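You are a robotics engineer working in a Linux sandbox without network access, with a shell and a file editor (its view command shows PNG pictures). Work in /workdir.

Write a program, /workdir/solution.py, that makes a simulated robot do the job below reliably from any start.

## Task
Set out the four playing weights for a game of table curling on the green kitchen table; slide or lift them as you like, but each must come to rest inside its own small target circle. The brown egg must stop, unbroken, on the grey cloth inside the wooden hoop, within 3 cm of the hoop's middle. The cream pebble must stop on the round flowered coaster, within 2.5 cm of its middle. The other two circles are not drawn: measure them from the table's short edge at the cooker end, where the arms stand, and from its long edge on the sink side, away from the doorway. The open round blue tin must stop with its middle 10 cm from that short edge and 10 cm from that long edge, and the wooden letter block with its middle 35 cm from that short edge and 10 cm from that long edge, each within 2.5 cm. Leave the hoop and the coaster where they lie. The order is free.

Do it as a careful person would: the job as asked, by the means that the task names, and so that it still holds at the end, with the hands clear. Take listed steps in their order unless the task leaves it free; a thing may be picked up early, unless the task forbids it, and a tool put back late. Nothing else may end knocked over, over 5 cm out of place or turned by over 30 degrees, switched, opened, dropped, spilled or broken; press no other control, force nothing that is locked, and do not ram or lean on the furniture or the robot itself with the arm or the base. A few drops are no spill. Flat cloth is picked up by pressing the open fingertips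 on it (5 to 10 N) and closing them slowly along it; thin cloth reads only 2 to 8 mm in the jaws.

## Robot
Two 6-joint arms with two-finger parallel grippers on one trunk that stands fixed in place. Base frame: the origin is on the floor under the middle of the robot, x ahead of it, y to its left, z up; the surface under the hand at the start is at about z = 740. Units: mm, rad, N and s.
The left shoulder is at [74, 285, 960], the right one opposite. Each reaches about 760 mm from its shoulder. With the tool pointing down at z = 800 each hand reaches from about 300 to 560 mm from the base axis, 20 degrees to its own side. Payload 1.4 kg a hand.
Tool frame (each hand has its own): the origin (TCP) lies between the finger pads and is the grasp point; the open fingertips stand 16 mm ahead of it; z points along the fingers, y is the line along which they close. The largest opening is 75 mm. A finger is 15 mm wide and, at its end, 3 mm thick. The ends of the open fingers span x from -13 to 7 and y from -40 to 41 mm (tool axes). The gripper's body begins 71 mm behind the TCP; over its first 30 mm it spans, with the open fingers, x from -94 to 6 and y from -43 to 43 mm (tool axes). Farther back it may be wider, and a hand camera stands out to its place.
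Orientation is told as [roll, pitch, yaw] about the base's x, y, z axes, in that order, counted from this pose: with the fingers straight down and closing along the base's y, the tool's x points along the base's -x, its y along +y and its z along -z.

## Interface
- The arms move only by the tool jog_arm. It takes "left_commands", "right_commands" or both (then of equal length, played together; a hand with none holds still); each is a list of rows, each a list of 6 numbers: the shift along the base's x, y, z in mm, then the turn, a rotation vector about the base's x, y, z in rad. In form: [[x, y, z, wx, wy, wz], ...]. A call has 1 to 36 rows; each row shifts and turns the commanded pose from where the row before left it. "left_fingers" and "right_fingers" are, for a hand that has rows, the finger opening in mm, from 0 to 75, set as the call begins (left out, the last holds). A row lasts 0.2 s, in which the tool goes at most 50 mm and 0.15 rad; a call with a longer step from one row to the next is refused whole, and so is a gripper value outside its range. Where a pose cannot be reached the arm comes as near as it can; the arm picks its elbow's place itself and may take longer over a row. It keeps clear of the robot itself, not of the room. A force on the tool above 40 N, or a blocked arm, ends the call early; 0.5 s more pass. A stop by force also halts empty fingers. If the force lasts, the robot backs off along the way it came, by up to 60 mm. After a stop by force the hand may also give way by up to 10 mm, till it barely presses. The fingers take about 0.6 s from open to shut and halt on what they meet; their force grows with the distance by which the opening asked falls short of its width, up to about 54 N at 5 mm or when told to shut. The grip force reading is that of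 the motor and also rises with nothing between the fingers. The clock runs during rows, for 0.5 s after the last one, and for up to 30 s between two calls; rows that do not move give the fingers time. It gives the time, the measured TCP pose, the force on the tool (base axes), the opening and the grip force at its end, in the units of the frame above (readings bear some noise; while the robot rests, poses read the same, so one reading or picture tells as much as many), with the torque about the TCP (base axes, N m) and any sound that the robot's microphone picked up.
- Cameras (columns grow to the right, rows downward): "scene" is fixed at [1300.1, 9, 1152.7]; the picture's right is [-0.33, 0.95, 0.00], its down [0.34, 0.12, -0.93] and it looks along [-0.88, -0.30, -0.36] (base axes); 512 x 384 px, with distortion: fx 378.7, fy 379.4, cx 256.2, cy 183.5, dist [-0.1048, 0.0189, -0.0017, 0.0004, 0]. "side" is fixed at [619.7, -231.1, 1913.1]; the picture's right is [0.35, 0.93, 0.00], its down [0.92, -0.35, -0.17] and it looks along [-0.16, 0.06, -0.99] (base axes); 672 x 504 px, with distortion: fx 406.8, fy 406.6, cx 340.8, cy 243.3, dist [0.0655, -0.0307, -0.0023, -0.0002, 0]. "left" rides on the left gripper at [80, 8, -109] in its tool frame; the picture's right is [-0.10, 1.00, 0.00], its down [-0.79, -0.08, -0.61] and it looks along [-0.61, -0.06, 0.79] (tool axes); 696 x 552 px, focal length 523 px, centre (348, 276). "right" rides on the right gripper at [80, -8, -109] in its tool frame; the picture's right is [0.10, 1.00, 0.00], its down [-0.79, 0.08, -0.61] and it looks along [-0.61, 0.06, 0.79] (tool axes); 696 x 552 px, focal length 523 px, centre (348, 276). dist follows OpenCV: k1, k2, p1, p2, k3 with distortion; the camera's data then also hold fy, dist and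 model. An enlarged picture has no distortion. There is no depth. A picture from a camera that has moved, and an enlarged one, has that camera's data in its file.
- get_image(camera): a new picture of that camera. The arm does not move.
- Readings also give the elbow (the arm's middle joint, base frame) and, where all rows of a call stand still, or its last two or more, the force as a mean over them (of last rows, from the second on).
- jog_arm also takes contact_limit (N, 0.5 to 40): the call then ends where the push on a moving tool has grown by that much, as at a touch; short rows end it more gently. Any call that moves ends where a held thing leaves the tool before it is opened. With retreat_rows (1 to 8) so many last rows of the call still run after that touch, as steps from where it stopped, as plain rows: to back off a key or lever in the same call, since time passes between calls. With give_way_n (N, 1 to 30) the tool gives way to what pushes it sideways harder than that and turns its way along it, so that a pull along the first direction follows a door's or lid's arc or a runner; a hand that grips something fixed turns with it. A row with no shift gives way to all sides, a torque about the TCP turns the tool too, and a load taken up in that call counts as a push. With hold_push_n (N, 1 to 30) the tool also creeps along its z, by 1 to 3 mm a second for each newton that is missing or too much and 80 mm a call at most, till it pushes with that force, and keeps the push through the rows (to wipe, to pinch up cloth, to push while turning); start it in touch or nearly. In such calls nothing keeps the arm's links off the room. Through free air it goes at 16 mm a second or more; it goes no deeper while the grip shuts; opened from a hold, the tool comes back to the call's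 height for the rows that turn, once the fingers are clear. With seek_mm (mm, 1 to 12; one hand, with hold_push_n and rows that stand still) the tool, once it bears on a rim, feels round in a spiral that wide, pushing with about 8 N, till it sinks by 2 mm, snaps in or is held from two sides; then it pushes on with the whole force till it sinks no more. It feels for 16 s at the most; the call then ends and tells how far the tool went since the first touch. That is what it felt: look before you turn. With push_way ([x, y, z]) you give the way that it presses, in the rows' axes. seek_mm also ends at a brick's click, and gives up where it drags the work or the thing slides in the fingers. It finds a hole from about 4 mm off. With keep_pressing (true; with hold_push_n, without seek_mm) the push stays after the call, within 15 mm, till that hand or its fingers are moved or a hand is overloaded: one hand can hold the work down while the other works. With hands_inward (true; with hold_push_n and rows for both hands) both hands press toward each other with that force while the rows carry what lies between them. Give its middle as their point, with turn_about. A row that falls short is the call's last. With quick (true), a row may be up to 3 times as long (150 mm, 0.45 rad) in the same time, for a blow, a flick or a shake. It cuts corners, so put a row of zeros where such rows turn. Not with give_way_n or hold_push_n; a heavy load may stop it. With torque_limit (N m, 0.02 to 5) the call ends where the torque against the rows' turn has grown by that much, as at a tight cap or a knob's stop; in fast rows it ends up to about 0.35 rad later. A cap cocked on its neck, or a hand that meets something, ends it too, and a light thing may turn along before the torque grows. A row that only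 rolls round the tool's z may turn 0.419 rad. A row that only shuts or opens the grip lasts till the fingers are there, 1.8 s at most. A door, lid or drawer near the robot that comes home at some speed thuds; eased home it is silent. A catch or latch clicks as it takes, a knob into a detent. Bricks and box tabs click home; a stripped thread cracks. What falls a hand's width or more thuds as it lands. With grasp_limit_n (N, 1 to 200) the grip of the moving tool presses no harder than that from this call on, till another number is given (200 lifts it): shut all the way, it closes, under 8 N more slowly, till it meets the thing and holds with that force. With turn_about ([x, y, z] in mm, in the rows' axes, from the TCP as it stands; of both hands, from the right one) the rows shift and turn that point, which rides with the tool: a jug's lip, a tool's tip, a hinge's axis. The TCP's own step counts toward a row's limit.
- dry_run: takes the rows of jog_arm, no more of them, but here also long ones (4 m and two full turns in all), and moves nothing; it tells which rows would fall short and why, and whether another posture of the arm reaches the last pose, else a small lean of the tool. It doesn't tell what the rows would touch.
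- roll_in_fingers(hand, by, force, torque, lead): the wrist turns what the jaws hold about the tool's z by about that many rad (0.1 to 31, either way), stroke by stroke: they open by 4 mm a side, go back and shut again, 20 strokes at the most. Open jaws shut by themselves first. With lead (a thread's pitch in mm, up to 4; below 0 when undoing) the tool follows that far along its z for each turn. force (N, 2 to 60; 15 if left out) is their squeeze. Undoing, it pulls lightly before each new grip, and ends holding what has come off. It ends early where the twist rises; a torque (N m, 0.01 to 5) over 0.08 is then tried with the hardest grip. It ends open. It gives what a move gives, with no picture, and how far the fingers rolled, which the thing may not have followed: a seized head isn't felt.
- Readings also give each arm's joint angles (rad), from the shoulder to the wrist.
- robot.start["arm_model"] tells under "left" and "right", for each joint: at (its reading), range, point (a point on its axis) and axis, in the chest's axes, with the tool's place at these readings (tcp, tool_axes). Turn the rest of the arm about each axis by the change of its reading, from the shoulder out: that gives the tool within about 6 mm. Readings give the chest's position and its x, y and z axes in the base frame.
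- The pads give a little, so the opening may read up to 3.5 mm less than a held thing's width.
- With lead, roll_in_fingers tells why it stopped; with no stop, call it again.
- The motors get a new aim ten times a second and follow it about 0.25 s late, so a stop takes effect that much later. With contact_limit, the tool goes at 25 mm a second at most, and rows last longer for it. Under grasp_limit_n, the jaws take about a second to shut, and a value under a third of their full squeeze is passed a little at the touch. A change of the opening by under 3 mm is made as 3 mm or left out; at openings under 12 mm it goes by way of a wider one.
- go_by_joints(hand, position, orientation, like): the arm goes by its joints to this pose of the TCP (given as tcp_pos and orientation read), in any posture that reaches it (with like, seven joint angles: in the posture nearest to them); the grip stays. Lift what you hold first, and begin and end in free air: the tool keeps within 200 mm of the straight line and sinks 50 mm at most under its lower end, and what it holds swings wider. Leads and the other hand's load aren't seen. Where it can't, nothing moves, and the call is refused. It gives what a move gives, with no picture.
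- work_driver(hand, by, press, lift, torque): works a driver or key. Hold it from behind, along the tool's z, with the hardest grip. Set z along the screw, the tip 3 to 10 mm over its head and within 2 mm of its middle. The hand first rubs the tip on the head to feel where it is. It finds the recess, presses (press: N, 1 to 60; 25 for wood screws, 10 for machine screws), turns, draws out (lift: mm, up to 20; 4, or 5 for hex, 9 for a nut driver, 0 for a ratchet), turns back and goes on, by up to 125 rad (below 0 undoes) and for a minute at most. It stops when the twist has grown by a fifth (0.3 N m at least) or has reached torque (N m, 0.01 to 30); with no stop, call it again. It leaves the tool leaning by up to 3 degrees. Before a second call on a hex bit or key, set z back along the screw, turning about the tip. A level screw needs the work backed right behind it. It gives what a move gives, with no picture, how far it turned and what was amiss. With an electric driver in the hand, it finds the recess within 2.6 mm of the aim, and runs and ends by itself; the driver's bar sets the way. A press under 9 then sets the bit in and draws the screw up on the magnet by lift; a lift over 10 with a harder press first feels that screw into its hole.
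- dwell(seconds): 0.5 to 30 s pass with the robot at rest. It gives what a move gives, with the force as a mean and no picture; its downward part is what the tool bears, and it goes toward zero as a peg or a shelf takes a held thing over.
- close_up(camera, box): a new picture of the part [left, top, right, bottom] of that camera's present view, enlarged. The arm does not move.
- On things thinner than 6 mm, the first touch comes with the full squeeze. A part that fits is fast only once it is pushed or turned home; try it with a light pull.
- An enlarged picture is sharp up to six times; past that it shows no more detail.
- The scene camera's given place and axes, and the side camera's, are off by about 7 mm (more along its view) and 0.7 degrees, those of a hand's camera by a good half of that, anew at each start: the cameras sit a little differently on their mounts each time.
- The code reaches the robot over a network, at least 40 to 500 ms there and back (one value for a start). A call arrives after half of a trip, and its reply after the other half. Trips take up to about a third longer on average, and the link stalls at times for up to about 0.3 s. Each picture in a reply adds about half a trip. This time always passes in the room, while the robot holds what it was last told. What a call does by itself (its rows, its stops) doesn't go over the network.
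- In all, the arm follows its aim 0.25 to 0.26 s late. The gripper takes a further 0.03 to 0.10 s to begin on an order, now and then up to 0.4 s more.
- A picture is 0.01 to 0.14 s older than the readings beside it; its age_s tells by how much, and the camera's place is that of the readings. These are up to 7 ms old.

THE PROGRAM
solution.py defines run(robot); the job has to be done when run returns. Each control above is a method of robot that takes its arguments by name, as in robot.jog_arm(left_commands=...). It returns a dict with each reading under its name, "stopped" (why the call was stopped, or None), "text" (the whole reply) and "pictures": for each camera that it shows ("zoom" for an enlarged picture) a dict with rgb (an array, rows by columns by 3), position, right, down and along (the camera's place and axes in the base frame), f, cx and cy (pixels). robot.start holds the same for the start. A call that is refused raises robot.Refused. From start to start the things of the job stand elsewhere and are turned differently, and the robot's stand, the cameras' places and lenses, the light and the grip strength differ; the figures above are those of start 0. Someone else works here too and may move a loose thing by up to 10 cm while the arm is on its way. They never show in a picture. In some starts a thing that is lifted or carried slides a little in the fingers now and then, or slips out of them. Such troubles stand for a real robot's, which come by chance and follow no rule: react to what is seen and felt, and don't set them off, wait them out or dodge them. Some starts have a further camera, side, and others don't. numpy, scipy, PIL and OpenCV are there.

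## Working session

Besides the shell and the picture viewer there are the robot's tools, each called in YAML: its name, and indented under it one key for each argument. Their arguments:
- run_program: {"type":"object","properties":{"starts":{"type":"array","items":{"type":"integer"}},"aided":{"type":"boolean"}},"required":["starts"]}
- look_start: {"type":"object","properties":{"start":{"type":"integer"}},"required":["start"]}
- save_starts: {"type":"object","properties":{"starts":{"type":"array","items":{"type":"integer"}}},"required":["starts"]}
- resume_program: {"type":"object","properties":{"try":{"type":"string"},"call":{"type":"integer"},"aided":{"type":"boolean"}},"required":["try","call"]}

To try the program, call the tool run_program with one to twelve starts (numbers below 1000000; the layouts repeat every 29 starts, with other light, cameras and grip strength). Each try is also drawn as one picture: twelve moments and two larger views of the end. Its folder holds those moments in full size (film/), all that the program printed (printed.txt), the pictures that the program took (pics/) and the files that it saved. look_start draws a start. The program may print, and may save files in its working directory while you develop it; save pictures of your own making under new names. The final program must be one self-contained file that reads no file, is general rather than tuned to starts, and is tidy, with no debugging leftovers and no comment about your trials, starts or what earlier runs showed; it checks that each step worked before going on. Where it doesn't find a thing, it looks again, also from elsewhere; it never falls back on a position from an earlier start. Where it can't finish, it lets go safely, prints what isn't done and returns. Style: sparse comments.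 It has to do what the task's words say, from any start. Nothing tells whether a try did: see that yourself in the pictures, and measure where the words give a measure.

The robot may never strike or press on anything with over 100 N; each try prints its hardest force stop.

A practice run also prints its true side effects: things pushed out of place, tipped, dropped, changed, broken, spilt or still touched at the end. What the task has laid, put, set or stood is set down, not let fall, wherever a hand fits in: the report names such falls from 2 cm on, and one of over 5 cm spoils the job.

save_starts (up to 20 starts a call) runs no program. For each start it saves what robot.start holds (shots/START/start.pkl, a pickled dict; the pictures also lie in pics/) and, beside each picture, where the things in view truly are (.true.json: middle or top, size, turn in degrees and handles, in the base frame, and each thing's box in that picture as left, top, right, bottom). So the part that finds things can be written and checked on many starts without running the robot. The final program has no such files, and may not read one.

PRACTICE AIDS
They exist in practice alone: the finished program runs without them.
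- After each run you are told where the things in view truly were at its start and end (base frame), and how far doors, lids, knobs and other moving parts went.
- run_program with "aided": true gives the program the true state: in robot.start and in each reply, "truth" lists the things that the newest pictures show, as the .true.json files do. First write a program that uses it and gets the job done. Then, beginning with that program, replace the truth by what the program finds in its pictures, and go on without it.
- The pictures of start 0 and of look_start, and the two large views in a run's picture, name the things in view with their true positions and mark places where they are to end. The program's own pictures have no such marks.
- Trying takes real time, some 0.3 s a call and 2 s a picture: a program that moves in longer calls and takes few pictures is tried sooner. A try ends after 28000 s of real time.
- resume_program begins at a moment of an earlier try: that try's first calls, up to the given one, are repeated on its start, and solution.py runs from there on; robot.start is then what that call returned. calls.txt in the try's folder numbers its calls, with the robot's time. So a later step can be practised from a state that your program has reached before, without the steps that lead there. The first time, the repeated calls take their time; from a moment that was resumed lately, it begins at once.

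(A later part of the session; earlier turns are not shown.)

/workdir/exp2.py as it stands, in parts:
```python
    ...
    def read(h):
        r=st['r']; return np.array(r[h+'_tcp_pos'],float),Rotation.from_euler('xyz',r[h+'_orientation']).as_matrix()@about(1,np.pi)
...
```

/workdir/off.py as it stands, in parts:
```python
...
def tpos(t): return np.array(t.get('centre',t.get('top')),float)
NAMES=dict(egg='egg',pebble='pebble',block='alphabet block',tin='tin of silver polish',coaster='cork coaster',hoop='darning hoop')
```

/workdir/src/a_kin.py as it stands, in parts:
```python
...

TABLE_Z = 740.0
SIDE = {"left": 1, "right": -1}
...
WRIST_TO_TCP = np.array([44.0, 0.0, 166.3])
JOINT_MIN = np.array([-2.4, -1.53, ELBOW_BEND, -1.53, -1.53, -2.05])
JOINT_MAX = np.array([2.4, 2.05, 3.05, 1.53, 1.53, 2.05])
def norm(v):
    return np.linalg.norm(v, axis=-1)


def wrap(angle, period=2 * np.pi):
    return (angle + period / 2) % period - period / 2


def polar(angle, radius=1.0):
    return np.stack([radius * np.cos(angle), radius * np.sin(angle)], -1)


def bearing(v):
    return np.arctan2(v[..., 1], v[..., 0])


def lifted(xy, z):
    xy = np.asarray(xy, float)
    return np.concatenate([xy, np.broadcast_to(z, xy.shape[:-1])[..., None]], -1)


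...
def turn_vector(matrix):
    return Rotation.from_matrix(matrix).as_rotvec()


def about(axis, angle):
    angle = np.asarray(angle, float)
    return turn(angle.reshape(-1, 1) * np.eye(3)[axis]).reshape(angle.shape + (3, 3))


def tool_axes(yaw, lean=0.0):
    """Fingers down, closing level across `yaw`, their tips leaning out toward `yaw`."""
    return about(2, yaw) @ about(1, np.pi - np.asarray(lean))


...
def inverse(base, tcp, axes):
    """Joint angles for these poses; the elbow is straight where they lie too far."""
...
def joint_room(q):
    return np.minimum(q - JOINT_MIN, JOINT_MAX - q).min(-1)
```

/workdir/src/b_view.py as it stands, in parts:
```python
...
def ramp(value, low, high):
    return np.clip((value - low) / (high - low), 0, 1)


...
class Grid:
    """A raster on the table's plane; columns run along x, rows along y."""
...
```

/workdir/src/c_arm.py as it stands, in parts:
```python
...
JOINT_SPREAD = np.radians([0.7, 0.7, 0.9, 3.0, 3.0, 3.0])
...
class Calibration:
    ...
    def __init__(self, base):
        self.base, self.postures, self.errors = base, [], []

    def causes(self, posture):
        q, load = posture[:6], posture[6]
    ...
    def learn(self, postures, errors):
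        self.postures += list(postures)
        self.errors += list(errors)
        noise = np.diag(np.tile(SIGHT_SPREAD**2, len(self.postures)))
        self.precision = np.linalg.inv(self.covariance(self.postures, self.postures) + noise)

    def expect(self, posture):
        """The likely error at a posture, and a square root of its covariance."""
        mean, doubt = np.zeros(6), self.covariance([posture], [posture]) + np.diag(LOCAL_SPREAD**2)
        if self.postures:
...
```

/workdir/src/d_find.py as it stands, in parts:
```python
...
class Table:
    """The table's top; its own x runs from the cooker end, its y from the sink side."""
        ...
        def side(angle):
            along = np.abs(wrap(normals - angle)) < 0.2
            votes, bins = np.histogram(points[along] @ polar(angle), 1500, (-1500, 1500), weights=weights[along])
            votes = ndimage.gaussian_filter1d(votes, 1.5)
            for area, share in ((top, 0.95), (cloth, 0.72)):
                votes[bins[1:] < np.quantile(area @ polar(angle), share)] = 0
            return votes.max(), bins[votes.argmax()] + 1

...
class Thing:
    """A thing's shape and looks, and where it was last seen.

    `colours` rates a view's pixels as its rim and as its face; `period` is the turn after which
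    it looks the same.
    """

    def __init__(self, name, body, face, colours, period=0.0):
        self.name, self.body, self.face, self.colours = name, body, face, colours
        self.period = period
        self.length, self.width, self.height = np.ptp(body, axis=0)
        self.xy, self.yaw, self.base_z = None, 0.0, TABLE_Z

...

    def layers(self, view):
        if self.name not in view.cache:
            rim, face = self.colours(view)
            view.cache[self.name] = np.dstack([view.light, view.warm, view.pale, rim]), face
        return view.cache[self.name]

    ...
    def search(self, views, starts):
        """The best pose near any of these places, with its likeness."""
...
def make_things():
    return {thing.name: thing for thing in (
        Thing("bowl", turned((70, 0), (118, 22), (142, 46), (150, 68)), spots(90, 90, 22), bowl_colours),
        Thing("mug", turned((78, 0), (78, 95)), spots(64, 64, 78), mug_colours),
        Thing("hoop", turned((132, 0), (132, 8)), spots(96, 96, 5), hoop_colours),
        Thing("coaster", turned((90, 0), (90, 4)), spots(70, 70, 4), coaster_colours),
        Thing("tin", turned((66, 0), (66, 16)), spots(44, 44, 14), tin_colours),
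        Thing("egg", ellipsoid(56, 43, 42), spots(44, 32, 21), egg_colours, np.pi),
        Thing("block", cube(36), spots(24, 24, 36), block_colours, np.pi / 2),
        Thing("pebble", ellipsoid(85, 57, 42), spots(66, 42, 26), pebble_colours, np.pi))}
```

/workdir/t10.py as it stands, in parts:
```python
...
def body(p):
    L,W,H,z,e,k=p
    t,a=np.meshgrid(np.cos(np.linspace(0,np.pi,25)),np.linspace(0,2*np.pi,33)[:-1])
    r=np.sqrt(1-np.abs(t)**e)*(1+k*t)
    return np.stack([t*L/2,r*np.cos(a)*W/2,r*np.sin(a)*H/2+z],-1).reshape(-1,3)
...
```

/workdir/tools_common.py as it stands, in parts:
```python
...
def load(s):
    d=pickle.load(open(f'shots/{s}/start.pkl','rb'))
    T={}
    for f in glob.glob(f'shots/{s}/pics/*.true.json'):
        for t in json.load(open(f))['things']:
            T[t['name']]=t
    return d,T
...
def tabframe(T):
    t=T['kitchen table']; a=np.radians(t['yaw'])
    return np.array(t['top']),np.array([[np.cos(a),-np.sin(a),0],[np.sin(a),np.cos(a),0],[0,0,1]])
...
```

```bash
cd /workdir && cut -c1-700 runs/007_start8/printed.txt | head -24; tail -1 runs/007_start8/printed.txt | cut -c1-1500
```

```text
mid [466.78939034  16.21140143] [ 27.077 120.   ] [404.    348.923]
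right hand would fall short: row 13, 14, 15, 16, 17, 18, 19, 20, 21, 22, 23, 24, 25 (row 13: the arm would meet the robot's body; short by 9.0 mm and 0.0 rad; no clear posture reaches the last pose from here)
{'stopped': None, 'text': "right hand would fall short: row 16, 17, 18, 19, 20, 21, 22, 23, 24, 25 (row 16: the arm would meet the robot's body; short by 5.0 mm and 0.0 rad; no clear posture reaches the last pose from here)", 'right hand would fall short': "row 16, 17, 18, 19, 20, 21, 22, 23, 24, 25 (row 16: the arm would meet the robot's body; short by 5.0 mm and 0.0 rad; no clear posture reaches the last pose from here)", 'truth': [{'name': 'egg', 'centre': [238.0, 214.0, 761.0], 'size': [56.0, 43.0, 42.0], 'yaw': -150.0, 'tilt': 0, 'foot_top_z': [740.0, 782.0]}, {'name': 'darning hoop', 'centre': [299.0, -137.0, 744.0], 'size': [132.0, 139.0, 8.0], 'yaw': -77.0, 'tilt': 0, 'foot_top_z': [
right hand would fall short: row 14, 15, 16, 17, 18, 19, 20, 21, 22, 23, 24, 25, 26 (row 14: the arm would meet the robot's body; short by 13.0 mm and 0.0 rad; no clear posture reaches the last pose from here)
right hand would fall short: row 18, 19, 20, 21, 22, 23, 24, 25 (row 18: joint 4 at its end (1 is at the shoulder); short by 11.0 mm and 0.0 rad; no clear posture reaches the last pose from here; it does with the tool turned by [0.367, -0.367, 0.0] rad about the base axes)
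(0, 0, -20) [  3.2   1.5 -16.3] [-0.2, -0.6, 2.0]
(0, 0, -5) [-0.9 -0.3 -5.1] [-0.2, 0.8, 0.5]
(0, 0, -5) [ 0.6 -0.1 -4.8] [0.0, 0.5, 1.0]
(0, 0, -2) [ 0.2  0.3 -1. ] [-0.6, 0.7, 2.7]
(0, 0, -2) [-0.3 -0.3 -2. ] [0.1, 0.7, 2.3]
(0, 0, 2) [0.  0.  0.1] [-1.3, 0.1, 2.2]
(0, 0, 2) [ 0.1 -1.2 -0.3] [-0.4, 0.4, 0.4]
(0, 0, 2) [-0.5 -0.2  0.1] [-1.2, -0.4, 0.4]
(0, 0, 2) [-0.9 -0.4  0.2] [0.1, 0.1, -0.1]
(0, 0, 2) [-1.5 -1.1  0.6] [-1.6, -0.6, -1.9]
(-1, 2, 0) [-0.7  0.9 -0.1] [-1.4, -1.1, -0.8]
(-1, 2, 0) [-0.4  0.7  0.5] [-2.2, -1.5, -1.1]
(-1, 2, 0) [-1.   1.3 -0.1] [-1.4, -1.9, -1.5]
(-1, 2, 0) [-1.   2.5  0.4] [-5.1, -4.1, -0.2]
(1, -2, 0) [ 0.5 -0.6  0. ] [-2.6, -1.6, -0.9]
(1, -2, 0) [ 0.3 -0.8  0.1] [-1.2, -0.9, -0.7]
(1, -2, 0) [ 0.8 -1.1 -0.1] [0.3, 0.5, 0.0]
(1, -2, 0) [ 1.6 -2.4  0. ] [-1.2, 0.1, -0.2]
(1, -2, 0) [ 1.4 -2.   0.1] [-0.1, 1.1, -0.2]
{'stopped': None, 'text': "time: 85.1\nleft_tcp_pos: [244.3, 471.7, 983.3]\nleft_orientation: [0.012, 0.011, 0.736]\nleft_ft_force: [2.2, 2.1, -0.3]\nleft_ft_torque: [0.02, -0.04, -0.05]\nleft_grip_width: 0.0\nleft_gripper_force: 44.9\nleft_joint angles: [-0.742, 0.099, 0.0, 1.71, 1.342, 1.583, -0.005]\nleft_elbow: [93.9, 331.0, 1223.0]\nright_tcp_pos: [500.6, -94.2, 830.6]\nright_orientation: [0.002, -0.026, 0.49]\nright_ft_force: [0.5, 1.0, 1.4]\nright_ft_torque: [0.01, -0.02, -0.04]\nright_grip_width: 74.9\nright_gripper_force: 0.1\nright_joint angles: [0.44, 1.339, 0.0, 0.267, 1.51, 1.567, -0.051]\nright_elbow: [310.2, -181.9, 1021.1]\nright hand out of reach, approached as far as the arm can: row 3 (row 3: joint 4 at its end (1 is at the shoulder); short by 32.0 mm and 0.0 rad)\nright joints allow a turn about the tool's z of: [2.094, -1.92]\nchest position: [-0.1, -0.1, 960.0]\nchest axes: [[1.0, 0.0, 0.0], [0.0, 1.0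, 0.0], [0.0, 0.0, 1.0]]", 'time': 85.1, 'left_tcp_pos': [244.3, 471.7, 983.3], 'left_orientation': [0.012, 0.011, 0.736], 'left_ft_force': [2.2, 2.1, -0.3], 'left_ft_torque': [0.02, -0.04, -0.05], 'left_grip_width': 0.0, 'left_gripper_force': 44.9, 'left_joint angles': [-0.742, 0.099, 0.0, 1.71, 1.342, 1.583, -0.005], 'left_elbow': [93.9, 331.0, 1223.0], 'right_tcp_pos': [500.6, -94.2, 830.6], 'right_orientation': [0.002, -0.026, 0.49], 'right_ft_force': [0.5, 1.0, 1.4], 'right_ft_torque': [0.01, -0.02, -0.04], 'right_grip_width': 74.9, 'right_gripper_force
```

```bash
cd /workdir && cat src/a_kin.py > solution.py && cat >> solution.py <<'E'


def run(robot):
    import re
    h='right'; r=robot.start
    p=np.array(r['left_tcp_pos']); r=robot.jog_arm(left_commands=[list((np.array([260,400,980])-p)/14)+[0,0,0]]*14)
    p=np.array(r['right_tcp_pos']); r=robot.jog_arm(right_commands=[list((np.array([380,-200,900])-p)/8)+[0,0,0]]*8)
    p=np.array(r['right_tcp_pos']); R=Rotation.from_euler('xyz',r[h+'_orientation']).as_matrix()@about(1,np.pi)
    for roll,lean in((0,0),(0,-.21),(0,.4),(1.5,0),(-1.5,0),(.8,0),(-.8,0)):
        for z in(761,846):
            line=f'roll {roll} lean {lean} z {z}: '
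            for y in(-500,-400,-300,-200,-100,0,80):
                az=np.arctan2(y+300,140); yaw=az+roll; w=turn_vector(tool_axes(yaw,lean)@R.T)
                t=robot.dry_run(right_commands=[list(np.array([300,y,z])-p)+list(w)]+[[-8,0,0,0,0,0]]*30)['text']
                m=re.search(r'\(row (\d+): ([^;]*); short by ([\d.]+)',t)
                line+=(f"{300-8*(int(m[1])-1)+float(m[3]):.0f}{'B' if 'body' in m[2] else m[2][:7]}" if m else 'ok')+' '
            print(line)
E
```

```text
(no output)
```

run_program:
  starts: [8]
  aided: true

```text
start 8: the program ran to its end; ended at 15 s after 100 calls; force stops 0; side effects: none; picture: runs/009_start8/film.png
truly, at the start (base frame, mm): egg middle [238.0, 214.0, 761.0], turned -150.0 degrees; darning hoop middle [299.0, -137.0, 744.0], turned -77.0 degrees; pebble middle [533.0, 224.0, 761.0], turned 0.0 degrees; cork coaster middle [711.0, 113.0, 742.0], turned -155.0 degrees; tin of silver polish middle [339.0, 70.0, 748.0], turned -85.0 degrees; kitchen table top [625.0, -50.0, 740.0], turned 0.0 degrees; alphabet block middle [418.0, -39.0, 758.0], turned -117.0 degrees
truly, at the end (base frame, mm): egg middle [238.0, 214.0, 761.0], turned -150.0 degrees; darning hoop middle [299.0, -137.0, 744.0], turned -77.0 degrees; pebble middle [533.0, 224.0, 761.0], turned 0.0 degrees; cork coaster middle [711.0, 113.0, 742.0], turned -155.0 degrees; tin of silver polish middle [339.0, 70.0, 748.0], turned -85.0 degrees; kitchen table top [625.0, -50.0, 740.0], turned 0.0 degrees; alphabet block middle [418.0, -39.0, 758.0], turned -117.0 degrees; mug middle [726.0, -190.0, 787.0], turned 0.0 degrees
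roll 0 lean 0 z 761: ok 194B 205B 205B 218B 223B 225B 
roll 0 lean 0 z 846: ok 194B 228B 197B 205B 208B 209B 
roll 0 lean -0.21 z 761: ok 177B 175B 196B 212B 218B 308joint 4 
roll 0 lean -0.21 z 846: ok 195B 201B 195B 203B 207B 339joint 4 
roll 0 lean 0.4 z 761: 261B 289B 309B 278B 244B 232B 232B 
roll 0 lean 0.4 z 846: ok 227B 255B 227B 210B 212B 213B 
roll 1.5 lean 0 z 761: 174B 215B 227B 266B 275B 276B 274B 
roll 1.5 lean 0 z 846: ok 203B 211B 220B 218B 216B 212B 
roll -1.5 lean 0 z 761: ok 256B 227B 215B 200B 191B 187B 
roll -1.5 lean 0 z 846: ok 220B 211B 203B 192B 186B 183B 
roll 0.8 lean 0 z 761: ok 181B 213B 227B 243B 255B 261B 
roll 0.8 lean 0 z 846: ok 179B 201B 211B 216B 220B 220B 
roll -0.8 lean 0 z 761: ok 227B 212B 185B 180B 190B 195B 
roll -0.8 lean 0 z 846: ok 211B 201B 178B 178B 185B 188B
```

```bash
cd /workdir && sed -i 's/JOINT_MIN = np.array(\[-2.4, -1.53, ELBOW_BEND,/JOINT_MIN = np.array([-2.4, -1.53, ELBOW_BEND + 0.15,/' src/a_kin.py && python - <<'E'
s=open('/workdir/src/c_arm.py').read()
s=s.replace("""        self.base, self.postures, self.errors = base, [], []
""","""        self.base, self.postures, self.errors = base, [], []
        self.joint_offsets = np.zeros(6)
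""")
s=s.replace("""self.postures) + noise)

""","""self.postures) + noise)
        causes = np.vstack([self.causes(posture)[:, :6] for posture in self.postures])
        self.joint_offsets = JOINT_SPREAD * (causes.T @ self.precision @ np.concatenate(self.errors))

""")
open('/workdir/src/c_arm.py','w').write(s)
s=open('/workdir/src/d_find.py').read()
s=s.replace("""    def layers(self, view):""","""    def posts(self):
        \"\"\"The thing as upright cylinders: x, y, radius and top.\"\"\"
        spread = (self.length - self.width) / 2
        radius = norm(self.body[:, :2]).max() - spread + self.skirt
        ends = [self.xy + polar(self.yaw, along) for along in ((-spread, spread) if spread > 1 else (0,))]
        return [(*xy, radius, self.base_z + self.height + self.skirt / 2) for xy in ends]

    def layers(self, view):""")
s=s.replace("colours, period=0.0):","colours, period=0.0, skirt=0.0):").replace("self.period = period","self.period, self.skirt = period, skirt")
s=s.replace("it looks the same.","it looks the same; `skirt` is room kept for what sticks out of it.")
s=s.replace("bowl_colours),","bowl_colours, skirt=15),").replace("mug_colours),","mug_colours, skirt=28),")
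open('/workdir/src/d_find.py','w').write(s)
E
cat > src/e_plan.py <<'E'


# ---------------------------------------------------------------- planning

YAWS = np.radians(np.arange(-180, 180, 10))
LEANS = np.radians([-12, 0, 10, 20, 28, 35, 41, 46, 50, 53])
HOVER = 85.0
CARRY_HEIGHTS = (16.0, 30.0, 58.0)
ROBOT_POSTS = [(160 - 1e5, 0, 1e5, 840), (60, 300, 68, 1050), (60, -300, 68, 1050), (0, 0, 60, 2000)]
FINGER_BALLS = np.array([(-9, 1.5, 12, 4), (3, 1.5, 12, 4), (-18, 2, -15, 6), (1, 2, -15, 6),
                         (-34, 7, -35, 9), (-2, 7, -35, 9), (-50, 11, -55, 12), (-5, 11, -55, 12)])
BODY_BALLS = np.array([(80, 0, -109, 17), (40, 0, -125, 17), (-74, 30, -90, 22), (-74, -30, -90, 22),
                       (-14, 42, -85, 20), (-14, -42, -85, 20), (-44, 0, -150, 45)])


def hand_balls(width):
    """The hand as balls in the tool frame: x, y, z and radius."""
    finger = FINGER_BALLS + [0, width / 2, 0, 0]
    return np.vstack([BODY_BALLS, finger, finger * [1, -1, 1, 1]])


def clearance(tcp, axes, balls, posts):
    x, y, z = np.moveaxis(tcp[..., None] + axes @ balls[:, :3].T, -2, 0)
    gaps = np.full(x.shape, 1e3)
    for post_x, post_y, radius, top in posts:
        beside, above = np.hypot(x - post_x, y - post_y) - radius, z - top
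        gaps = np.minimum(gaps, np.where((beside > 0) & (above > 0), np.hypot(beside, above), np.maximum(beside, above)))
    return (gaps - balls[:, 3]).min(-1)


def barrier(room, least, ample, price):
    return np.where(room < least, np.inf, price * ramp(room, ample, least)**2)


class Grip:
    """A way to hold a thing: the arm, its lean, and how far short of the thing's middle."""

    def __init__(self, arm, thing, lean, short):
        self.arm, self.thing, self.lean, self.short = arm, thing, lean, short
        low = thing.height < 30
        self.pad = np.array([-2.0, 0.0, 9.0 if low else 6 * np.sin(lean)])
        self.level = 11.0 if low else 22.0
        self.price = 1.5 * (lean / 0.5)**2 + 4 * ramp(lean, 0.6, 1.0) + (lean < 0) + short / 4

    def pose(self, xy, yaw, base_z, back=0.0):
        """The tool's pose with the thing there, or drawn back from it."""
        axes = tool_axes(yaw, self.lean)
        tcp = lifted(xy - polar(yaw, self.short), base_z + self.level) - axes @ self.pad
        return tcp - back * tool_axes(yaw, 0.75 * self.lean)[..., 2], axes

    def cost(self, xy, yaw, base_z, posts):
        """The cost of taking or leaving the thing there; infinite where that can't be done."""
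        room, gap = np.inf, np.inf
        for back in (HOVER, HOVER / 3, 0.0):
            tcp, axes = self.pose(xy, yaw, base_z, back)
            q = self.arm.joints_for(tcp, axes)
            room = np.minimum(room, joint_room(q) + 0.04 * back / HOVER)
            gap = np.minimum(gap, clearance(tcp, axes, hand_balls(OPEN), posts))
        over_table = clearance(tcp, axes, BODY_BALLS[:1], [(0, 0, 1e5, TABLE_Z)])
        return (barrier(room, 0.07, 0.25, 4) + barrier(gap, 1, 18, 10) + barrier(over_table, 6, 20, 3)
                + 0.4 * q[..., 5]**2 + q[..., 4]**2)

    def best_pick(self, posts):
        thing = self.thing
        yaws = thing.yaw + YAWS
        skew = np.abs(wrap(YAWS, thing.period)) if thing.period else 0 * YAWS
        if thing.name == "egg":
            skew = np.minimum(skew / 3, 0.3)
        cost = self.cost(thing.xy, yaws, thing.base_z, posts) + barrier(-skew, -0.4, 0, 6)
        return cost.min(), yaws[cost.argmin()]

    def best_place(self, goal, base_z, posts):
        """The cheapest way to leave the thing at the goal, or a little off it."""
        misses = np.vstack([[0, 0], *(polar(bearing(self.arm.base[:2] - goal) + YAWS[::6], far) for far in (5, 10))])
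        cost = self.cost(goal + misses[:, None], YAWS, base_z, posts) + norm(misses)[:, None] / 2
        miss, yaw = np.unravel_index(cost.argmin(), cost.shape)
        return cost.min(), goal + misses[miss], YAWS[yaw]

    def route(self, start, end, table, posts):
        """Poses that carry the thing low and clear of the others; `start` and `end` are (xy, yaw, base_z)."""
        thing, base = self.thing, self.arm.base[:2]
        middle = (start[0] + end[0]) / 2
        vias = np.vstack([middle, middle + Grid((-320, -320), (320, 320), 40).xy.reshape(-1, 2)])[:, None]
        t = np.linspace(0, 1, 31)[:, None]
        xy = (1 - t)**2 * start[0] + 2 * t * (1 - t) * (2 * vias - middle) + t**2 * end[0]
        first, last = (wrap(yaw - bearing(spot - base)) for spot, yaw, _ in (start, end))
        yaw = bearing(xy - base) + first + t[:, 0] * (last - first)
        length = norm(np.diff(xy, axis=1)).sum(1)
        inset = table.inset(xy)
        off_table = ramp(inset.min(1) - min(inset[0, 0], inset[0, -1], 50), 0, -20)
        options = []
        for height in CARRY_HEIGHTS:
            base_z = max(start[2], end[2]) + height
            tcp, axes = self.pose(xy, yaw, base_z)
            gap = clearance(tcp, axes, hand_balls(thing.width), posts)
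            for x, y, radius, top in posts:
                if top > base_z - 10:
                    gap = np.minimum(gap, norm(xy - [x, y]) - radius - norm(thing.body[:, :2]).max())
            ends = np.maximum(ramp(norm(xy - start[0]), 50, 0) * ramp(gap[0, 0], 25, -25),
                              ramp(norm(xy - end[0]), 50, 0) * ramp(gap[0, -1], 25, -25))
            room = joint_room(self.arm.joints_for(tcp, axes))[:, 2:-2].min(1)
            cost = (length / 200 + height / 4 + 40 * off_table + barrier(room, -0.05, 0.15, 20)
                    + 60 * ramp((gap + 50 * ends).min(1), 25, -15)**2)
            options.append((cost.min(), tcp[cost.argmin()], axes[cost.argmin()]))
        return min(options, key=lambda option: option[0])


def is_free(thing, xy, posts, margin):
    reach = norm(thing.body[:, :2]).max() + margin
    return np.all([norm(xy - [x, y]) > radius + reach for x, y, radius, _ in posts], axis=0)


def plan_move(thing, goal, base_z, arms, table, posts):
    """The next leg of a thing's way: its cost, grip, yaw for the pick, and stopover (xy, yaw) if any.

    A stopover serves to change hands or lean, or to wait while the goal is taken.
    """
    shorts = (0, 8, 16) if thing.length > 80 else (0, 6)
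    grips = [Grip(arm, thing, lean, short) for arm in arms for lean in LEANS for short in shorts if lean > 0.6 or not short]
    picks = [grip.best_pick(posts) for grip in grips]
    places = [grip.best_place(goal, base_z, posts)[0] for grip in grips]
    taken = not is_free(thing, goal, [post for post in posts if TABLE_Z + 10 < post[3] < TABLE_Z + 60], 2)
    legs = [(grip.price + pick + place + (np.inf if taken else 0), grip, yaw, None)
            for grip, (pick, yaw), place in zip(grips, picks, places)]
    if min(leg[0] for leg in legs) > 9:
        stops = Grid((200, -600), (750, 600), 35).xy.reshape(-1, 2)
        stops = stops[(table.inset(stops) > 70) & is_free(thing, stops, posts, 25) & (norm(stops - thing.xy) > 60)]
        stops = stops[np.argsort(norm(stops - thing.xy) + norm(stops - goal))[:70], None]
        costs = [grip.cost(stops, YAWS, TABLE_Z, posts) if min(pick, place) < np.inf else np.inf
                 for grip, (pick, _), place in zip(grips, picks, places)]
        onward = np.full((len(stops), len(YAWS)), 60.0)
        for grip, cost, place in zip(grips, costs, places):
            onward = np.minimum(onward, grip.price + cost + place + 60 * taken)
        turns = range(0, len(YAWS), round(thing.period / (YAWS[1] - YAWS[0])) or 1)
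        onward = np.min([np.roll(onward, k, axis=1) for k in turns], axis=0)
        onward += 7 + (norm(stops - thing.xy) + norm(stops - goal) - norm(goal - thing.xy)) / 200
        for grip, cost, (pick, yaw) in zip(grips, costs, picks):
            total = grip.price + pick + cost + onward
            stop, end_yaw = np.unravel_index(total.argmin(), total.shape)
            legs.append((total.min(), grip, yaw, (stops[stop, 0], YAWS[end_yaw])))
    return min(legs, key=lambda leg: leg[0])
E
sed -i 's/^TABLE_Z = 740.0/TABLE_Z = 740.0\nOPEN = 75.0/' src/a_kin.py
sed -i 's/\[a-d\]_/[a-e]_/' off.py
cat > t12.py <<'E'
exec(open('off.py').read())
class PA:
    def __init__(s,side): s.side=side; s.base=np.array([60,300.*SIDE[side],960])
    def joints_for(s,p,R): return inverse(s.base,p,R)
arms=[PA(h) for h in SIDE]
for s in map(int,sys.argv[1:] or range(29)):
    T={}
    for k in glob.glob('shots/*'):
        if int(k[6:])%29==s: T.update(tc.load(int(k[6:]))[1])
    T.update(tc.load(s)[1])
    o,R=tc.tabframe(T); tb=Table.__new__(Table); tb.corner=(o+R@[-427.5,308.5,0])[:2]; tb.axes=R[:2,:2].T*[[1],[-1]]; tb.size=np.array([855,617.])
    th=make_things()
    for n,t in th.items():
        tr=T.get(dict(NAMES,mug='mug',bowl='cereal bowl')[n])
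        if tr: t.xy=tpos(tr)[:2]-(R[:2,0]*18 if n=='mug' else 0); t.yaw=np.radians(tr['yaw'])
    th['bowl'].xy=(o+R@[285,120,0])[:2]
    if any(th[n].xy is None for n in NAMES): print(s,'missing',[n for n in NAMES if th[n].xy is None]); continue
    G=dict(pebble=(th['coaster'].xy,744),egg=(th['hoop'].xy,744),tin=(tb.place([96,94]),740),block=(tb.place([346,94]),740))
    todo=list(G); line=f'{s:2d}'; t0=time.time()
    for it in range(9):
        if not todo: break
        P=lambda n:ROBOT_POSTS+[p for m,t in th.items() if m!=n and t.xy is not None and m!=dict(egg='hoop',pebble='coaster').get(n) for p in t.posts()]
        legs=[]
        for n in todo:
            legs.append((plan_move(th[n],*G[n],arms,tb,P(n)),n))
            if legs[-1][0][0]<9: break
        (c,g,yaw,stop),n=min(legs,key=lambda l:l[0][0]); t=th[n]
        if c==np.inf: line+=f' STUCK {todo}'; break
        end=(*stop,740) if stop else (*g.best_place(*G[n],P(n))[1:],G[n][1])
        rc,tcp,ax=g.route((t.xy,yaw,740),end,tb,P(n))
        line+=f" | {n[:3]} {g.arm.side[0].upper()}{np.degrees(g.lean):.0f}{'s%d'%g.short if g.short else ''} c{c:.1f}{'*' if stop else ' m%d'%round(norm(end[0]-G[n][0])) if norm(end[0]-G[n][0])>1 else ''} r{rc:.0f}h{tcp[0,2]-g.pose(t.xy,yaw,740)[0][2]:.0f}"
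        t.xy=end[0]; t.yaw+=end[1]-yaw; t.base_z=end[2]
        if not stop: todo.remove(n)
    print(line,'%.1fs'%(time.time()-t0))
E
python t12.py
```

```text
 0 | peb R28 c2.0 r5h20 | egg R0 c0.0 r5h20 | tin R0 c0.0 r4h16 | blo R0 c0.0 r4h16 3.7s
 1 | peb L35s8 c5.1 r5h20 | egg L10 c0.3 r6h20 | tin L0 c0.0 r10h16 | blo L10 c0.2 r5h16 3.5s
 2 | egg R0 c0.6 r5h20 | tin R0 c0.1 r5h16 | blo R28 c2.4 r5h16 | peb L28 c11.8* r15h58 | peb R35 c2.9 r5h20 8.8s
 3 | egg R0 c0.7 r5h20 | tin L10 c0.2 r5h16 | blo L28 c1.5 r5h16 | peb L50 c8.3 r11h34 7.7s
 4 | peb R35 c2.5 r5h20 | egg R0 c0.6 r5h20 | tin L0 c0.0 r5h16 | blo R28 c2.4 r6h16 2.1s
 5 | egg R0 c0.0 r5h20 | tin L0 c0.0 r5h16 | blo R28 c1.5 r4h16 | peb L53s16 c32.0* r8h16 | peb R35 c4.2 r4h20 6.1s
 6 | peb R28 c1.7 r5h20 | egg R0 c0.0 r5h20 | tin L0 c0.0 r4h16 | blo R28 c1.8 r5h16 2.1s
 7 | peb L41 c4.5 r5h20 | egg R0 c1.5 r5h20 | tin L0 c0.0 r5h16 | blo L28 c1.5 r5h16 2.3s
 8 | peb L46 c7.5 r5h20 | egg L0 c1.4 r6h20 | tin L0 c0.0 r5h16 | blo L10 c0.2 r5h16 2.3s
 9 | egg R20 c0.7 r5h20 | tin L0 c0.2 r5h16 | blo L20 c0.8 r5h16 | peb L46 c8.1 r5h20 5.6s
10 | egg L20 c1.3 r5h20 | tin L0 c0.0 r4h16 | peb R50 c9.0 r5h20 | blo R35s6 c3.9 r5h16 9.2s
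11 | peb R20 c0.8 r5h20 | egg R0 c0.4 r6h20 | tin L0 c0.2 r5h16 | blo R28 c2.6 r5h16 2.1s
12 | peb L0 c0.5 r5h20 | egg R10 c0.4 r5h20 | tin R0 c0.0 r5h16 | blo R41 c4.4 r5h16 3.0s
13 | egg L10 c0.2 r5h20 | tin L0 c0.0 r5h16 | blo L20 c0.8 r5h16 | peb R53s8 c23.9 m5 r5h20 9.8s
14 | egg R10 c1.1 r5h20 | tin R0 c0.0 r5h16 | blo R28 c2.1 r6h16 | peb R50 c7.8 r5h20 7.8s
15 | peb R35 c2.6 r5h20 | egg R0 c0.1 r5h20 | tin L0 c0.0 r5h16 | blo R28 c2.3 r6h16 2.1s
16 | peb L50 c7.8 r5h20 | egg R0 c0.1 r5h20 | tin L0 c0.0 r4h16 | blo L20 c1.0 r5h16 2.2s
17 | peb L50 c8.0 r12h34 | egg L0 c0.1 r5h20 | tin L0 c0.0 r4h16 | blo L20 c0.9 r4h16 2.2s
18 | peb R46 c6.0 r5h20 | egg R0 c0.5 r6h20 | tin L20 c1.3 r5h16 | blo R28 c2.5 r5h16 2.5s
19 | peb L46 c6.0 r5h20 | egg L0 c0.0 r5h20 | tin L0 c0.0 r4h16 | blo L28 c1.5 r5h16 2.5s
20 | peb L10 c1.0 r5h20 | egg R28 c1.4 r5h20 | tin R0 c0.0 r4h16 | blo L10 c0.4 r5h16 2.4s
21 | peb L28 c2.1 r5h20 | egg R46 c6.8 r6h20 | tin R0 c0.0 r5h16 | blo R20 c0.8 r5h16 2.6s
22 | egg R0 c0.0 r5h20 | tin L0 c0.0 r4h16 | blo R41 c4.3 r5h16 | peb L41 c16.3* r15h58 | peb R41 c4.4 r5h20 10.6s
23 | peb R46 c7.2 r5h20 | egg R0 c0.5 r5h20 | tin L10 c0.2 r5h16 | blo R28 c2.4 r5h16 2.1s
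24 | peb L41s8 c8.0 r5h20 | egg R0 c0.1 r11h20 | tin L0 c0.0 r4h16 | blo L28 c1.7 r5h16 2.2s
25 | peb L35 c2.7 r5h20 | egg L0 c0.1 r5h20 | tin L0 c0.1 r5h16 | blo L0 c0.0 r5h16 2.1s
26 | peb R28 c1.7 r5h20 | egg R0 c0.3 r5h20 | tin L0 c0.0 r5h16 | blo L28 c2.2 r5h16 2.1s
27 | peb R35 c5.9 r6h20 | egg R0 c0.0 r5h20 | tin L0 c0.0 r4h16 | blo L28 c2.0 r5h16 3.0s
28 | egg R0 c0.9 r9h34 | tin L0 c0.0 r4h16 | blo L10 c0.2 r5h16 | peb L53s16 c20.3 m5 r7h20 7.1s
```

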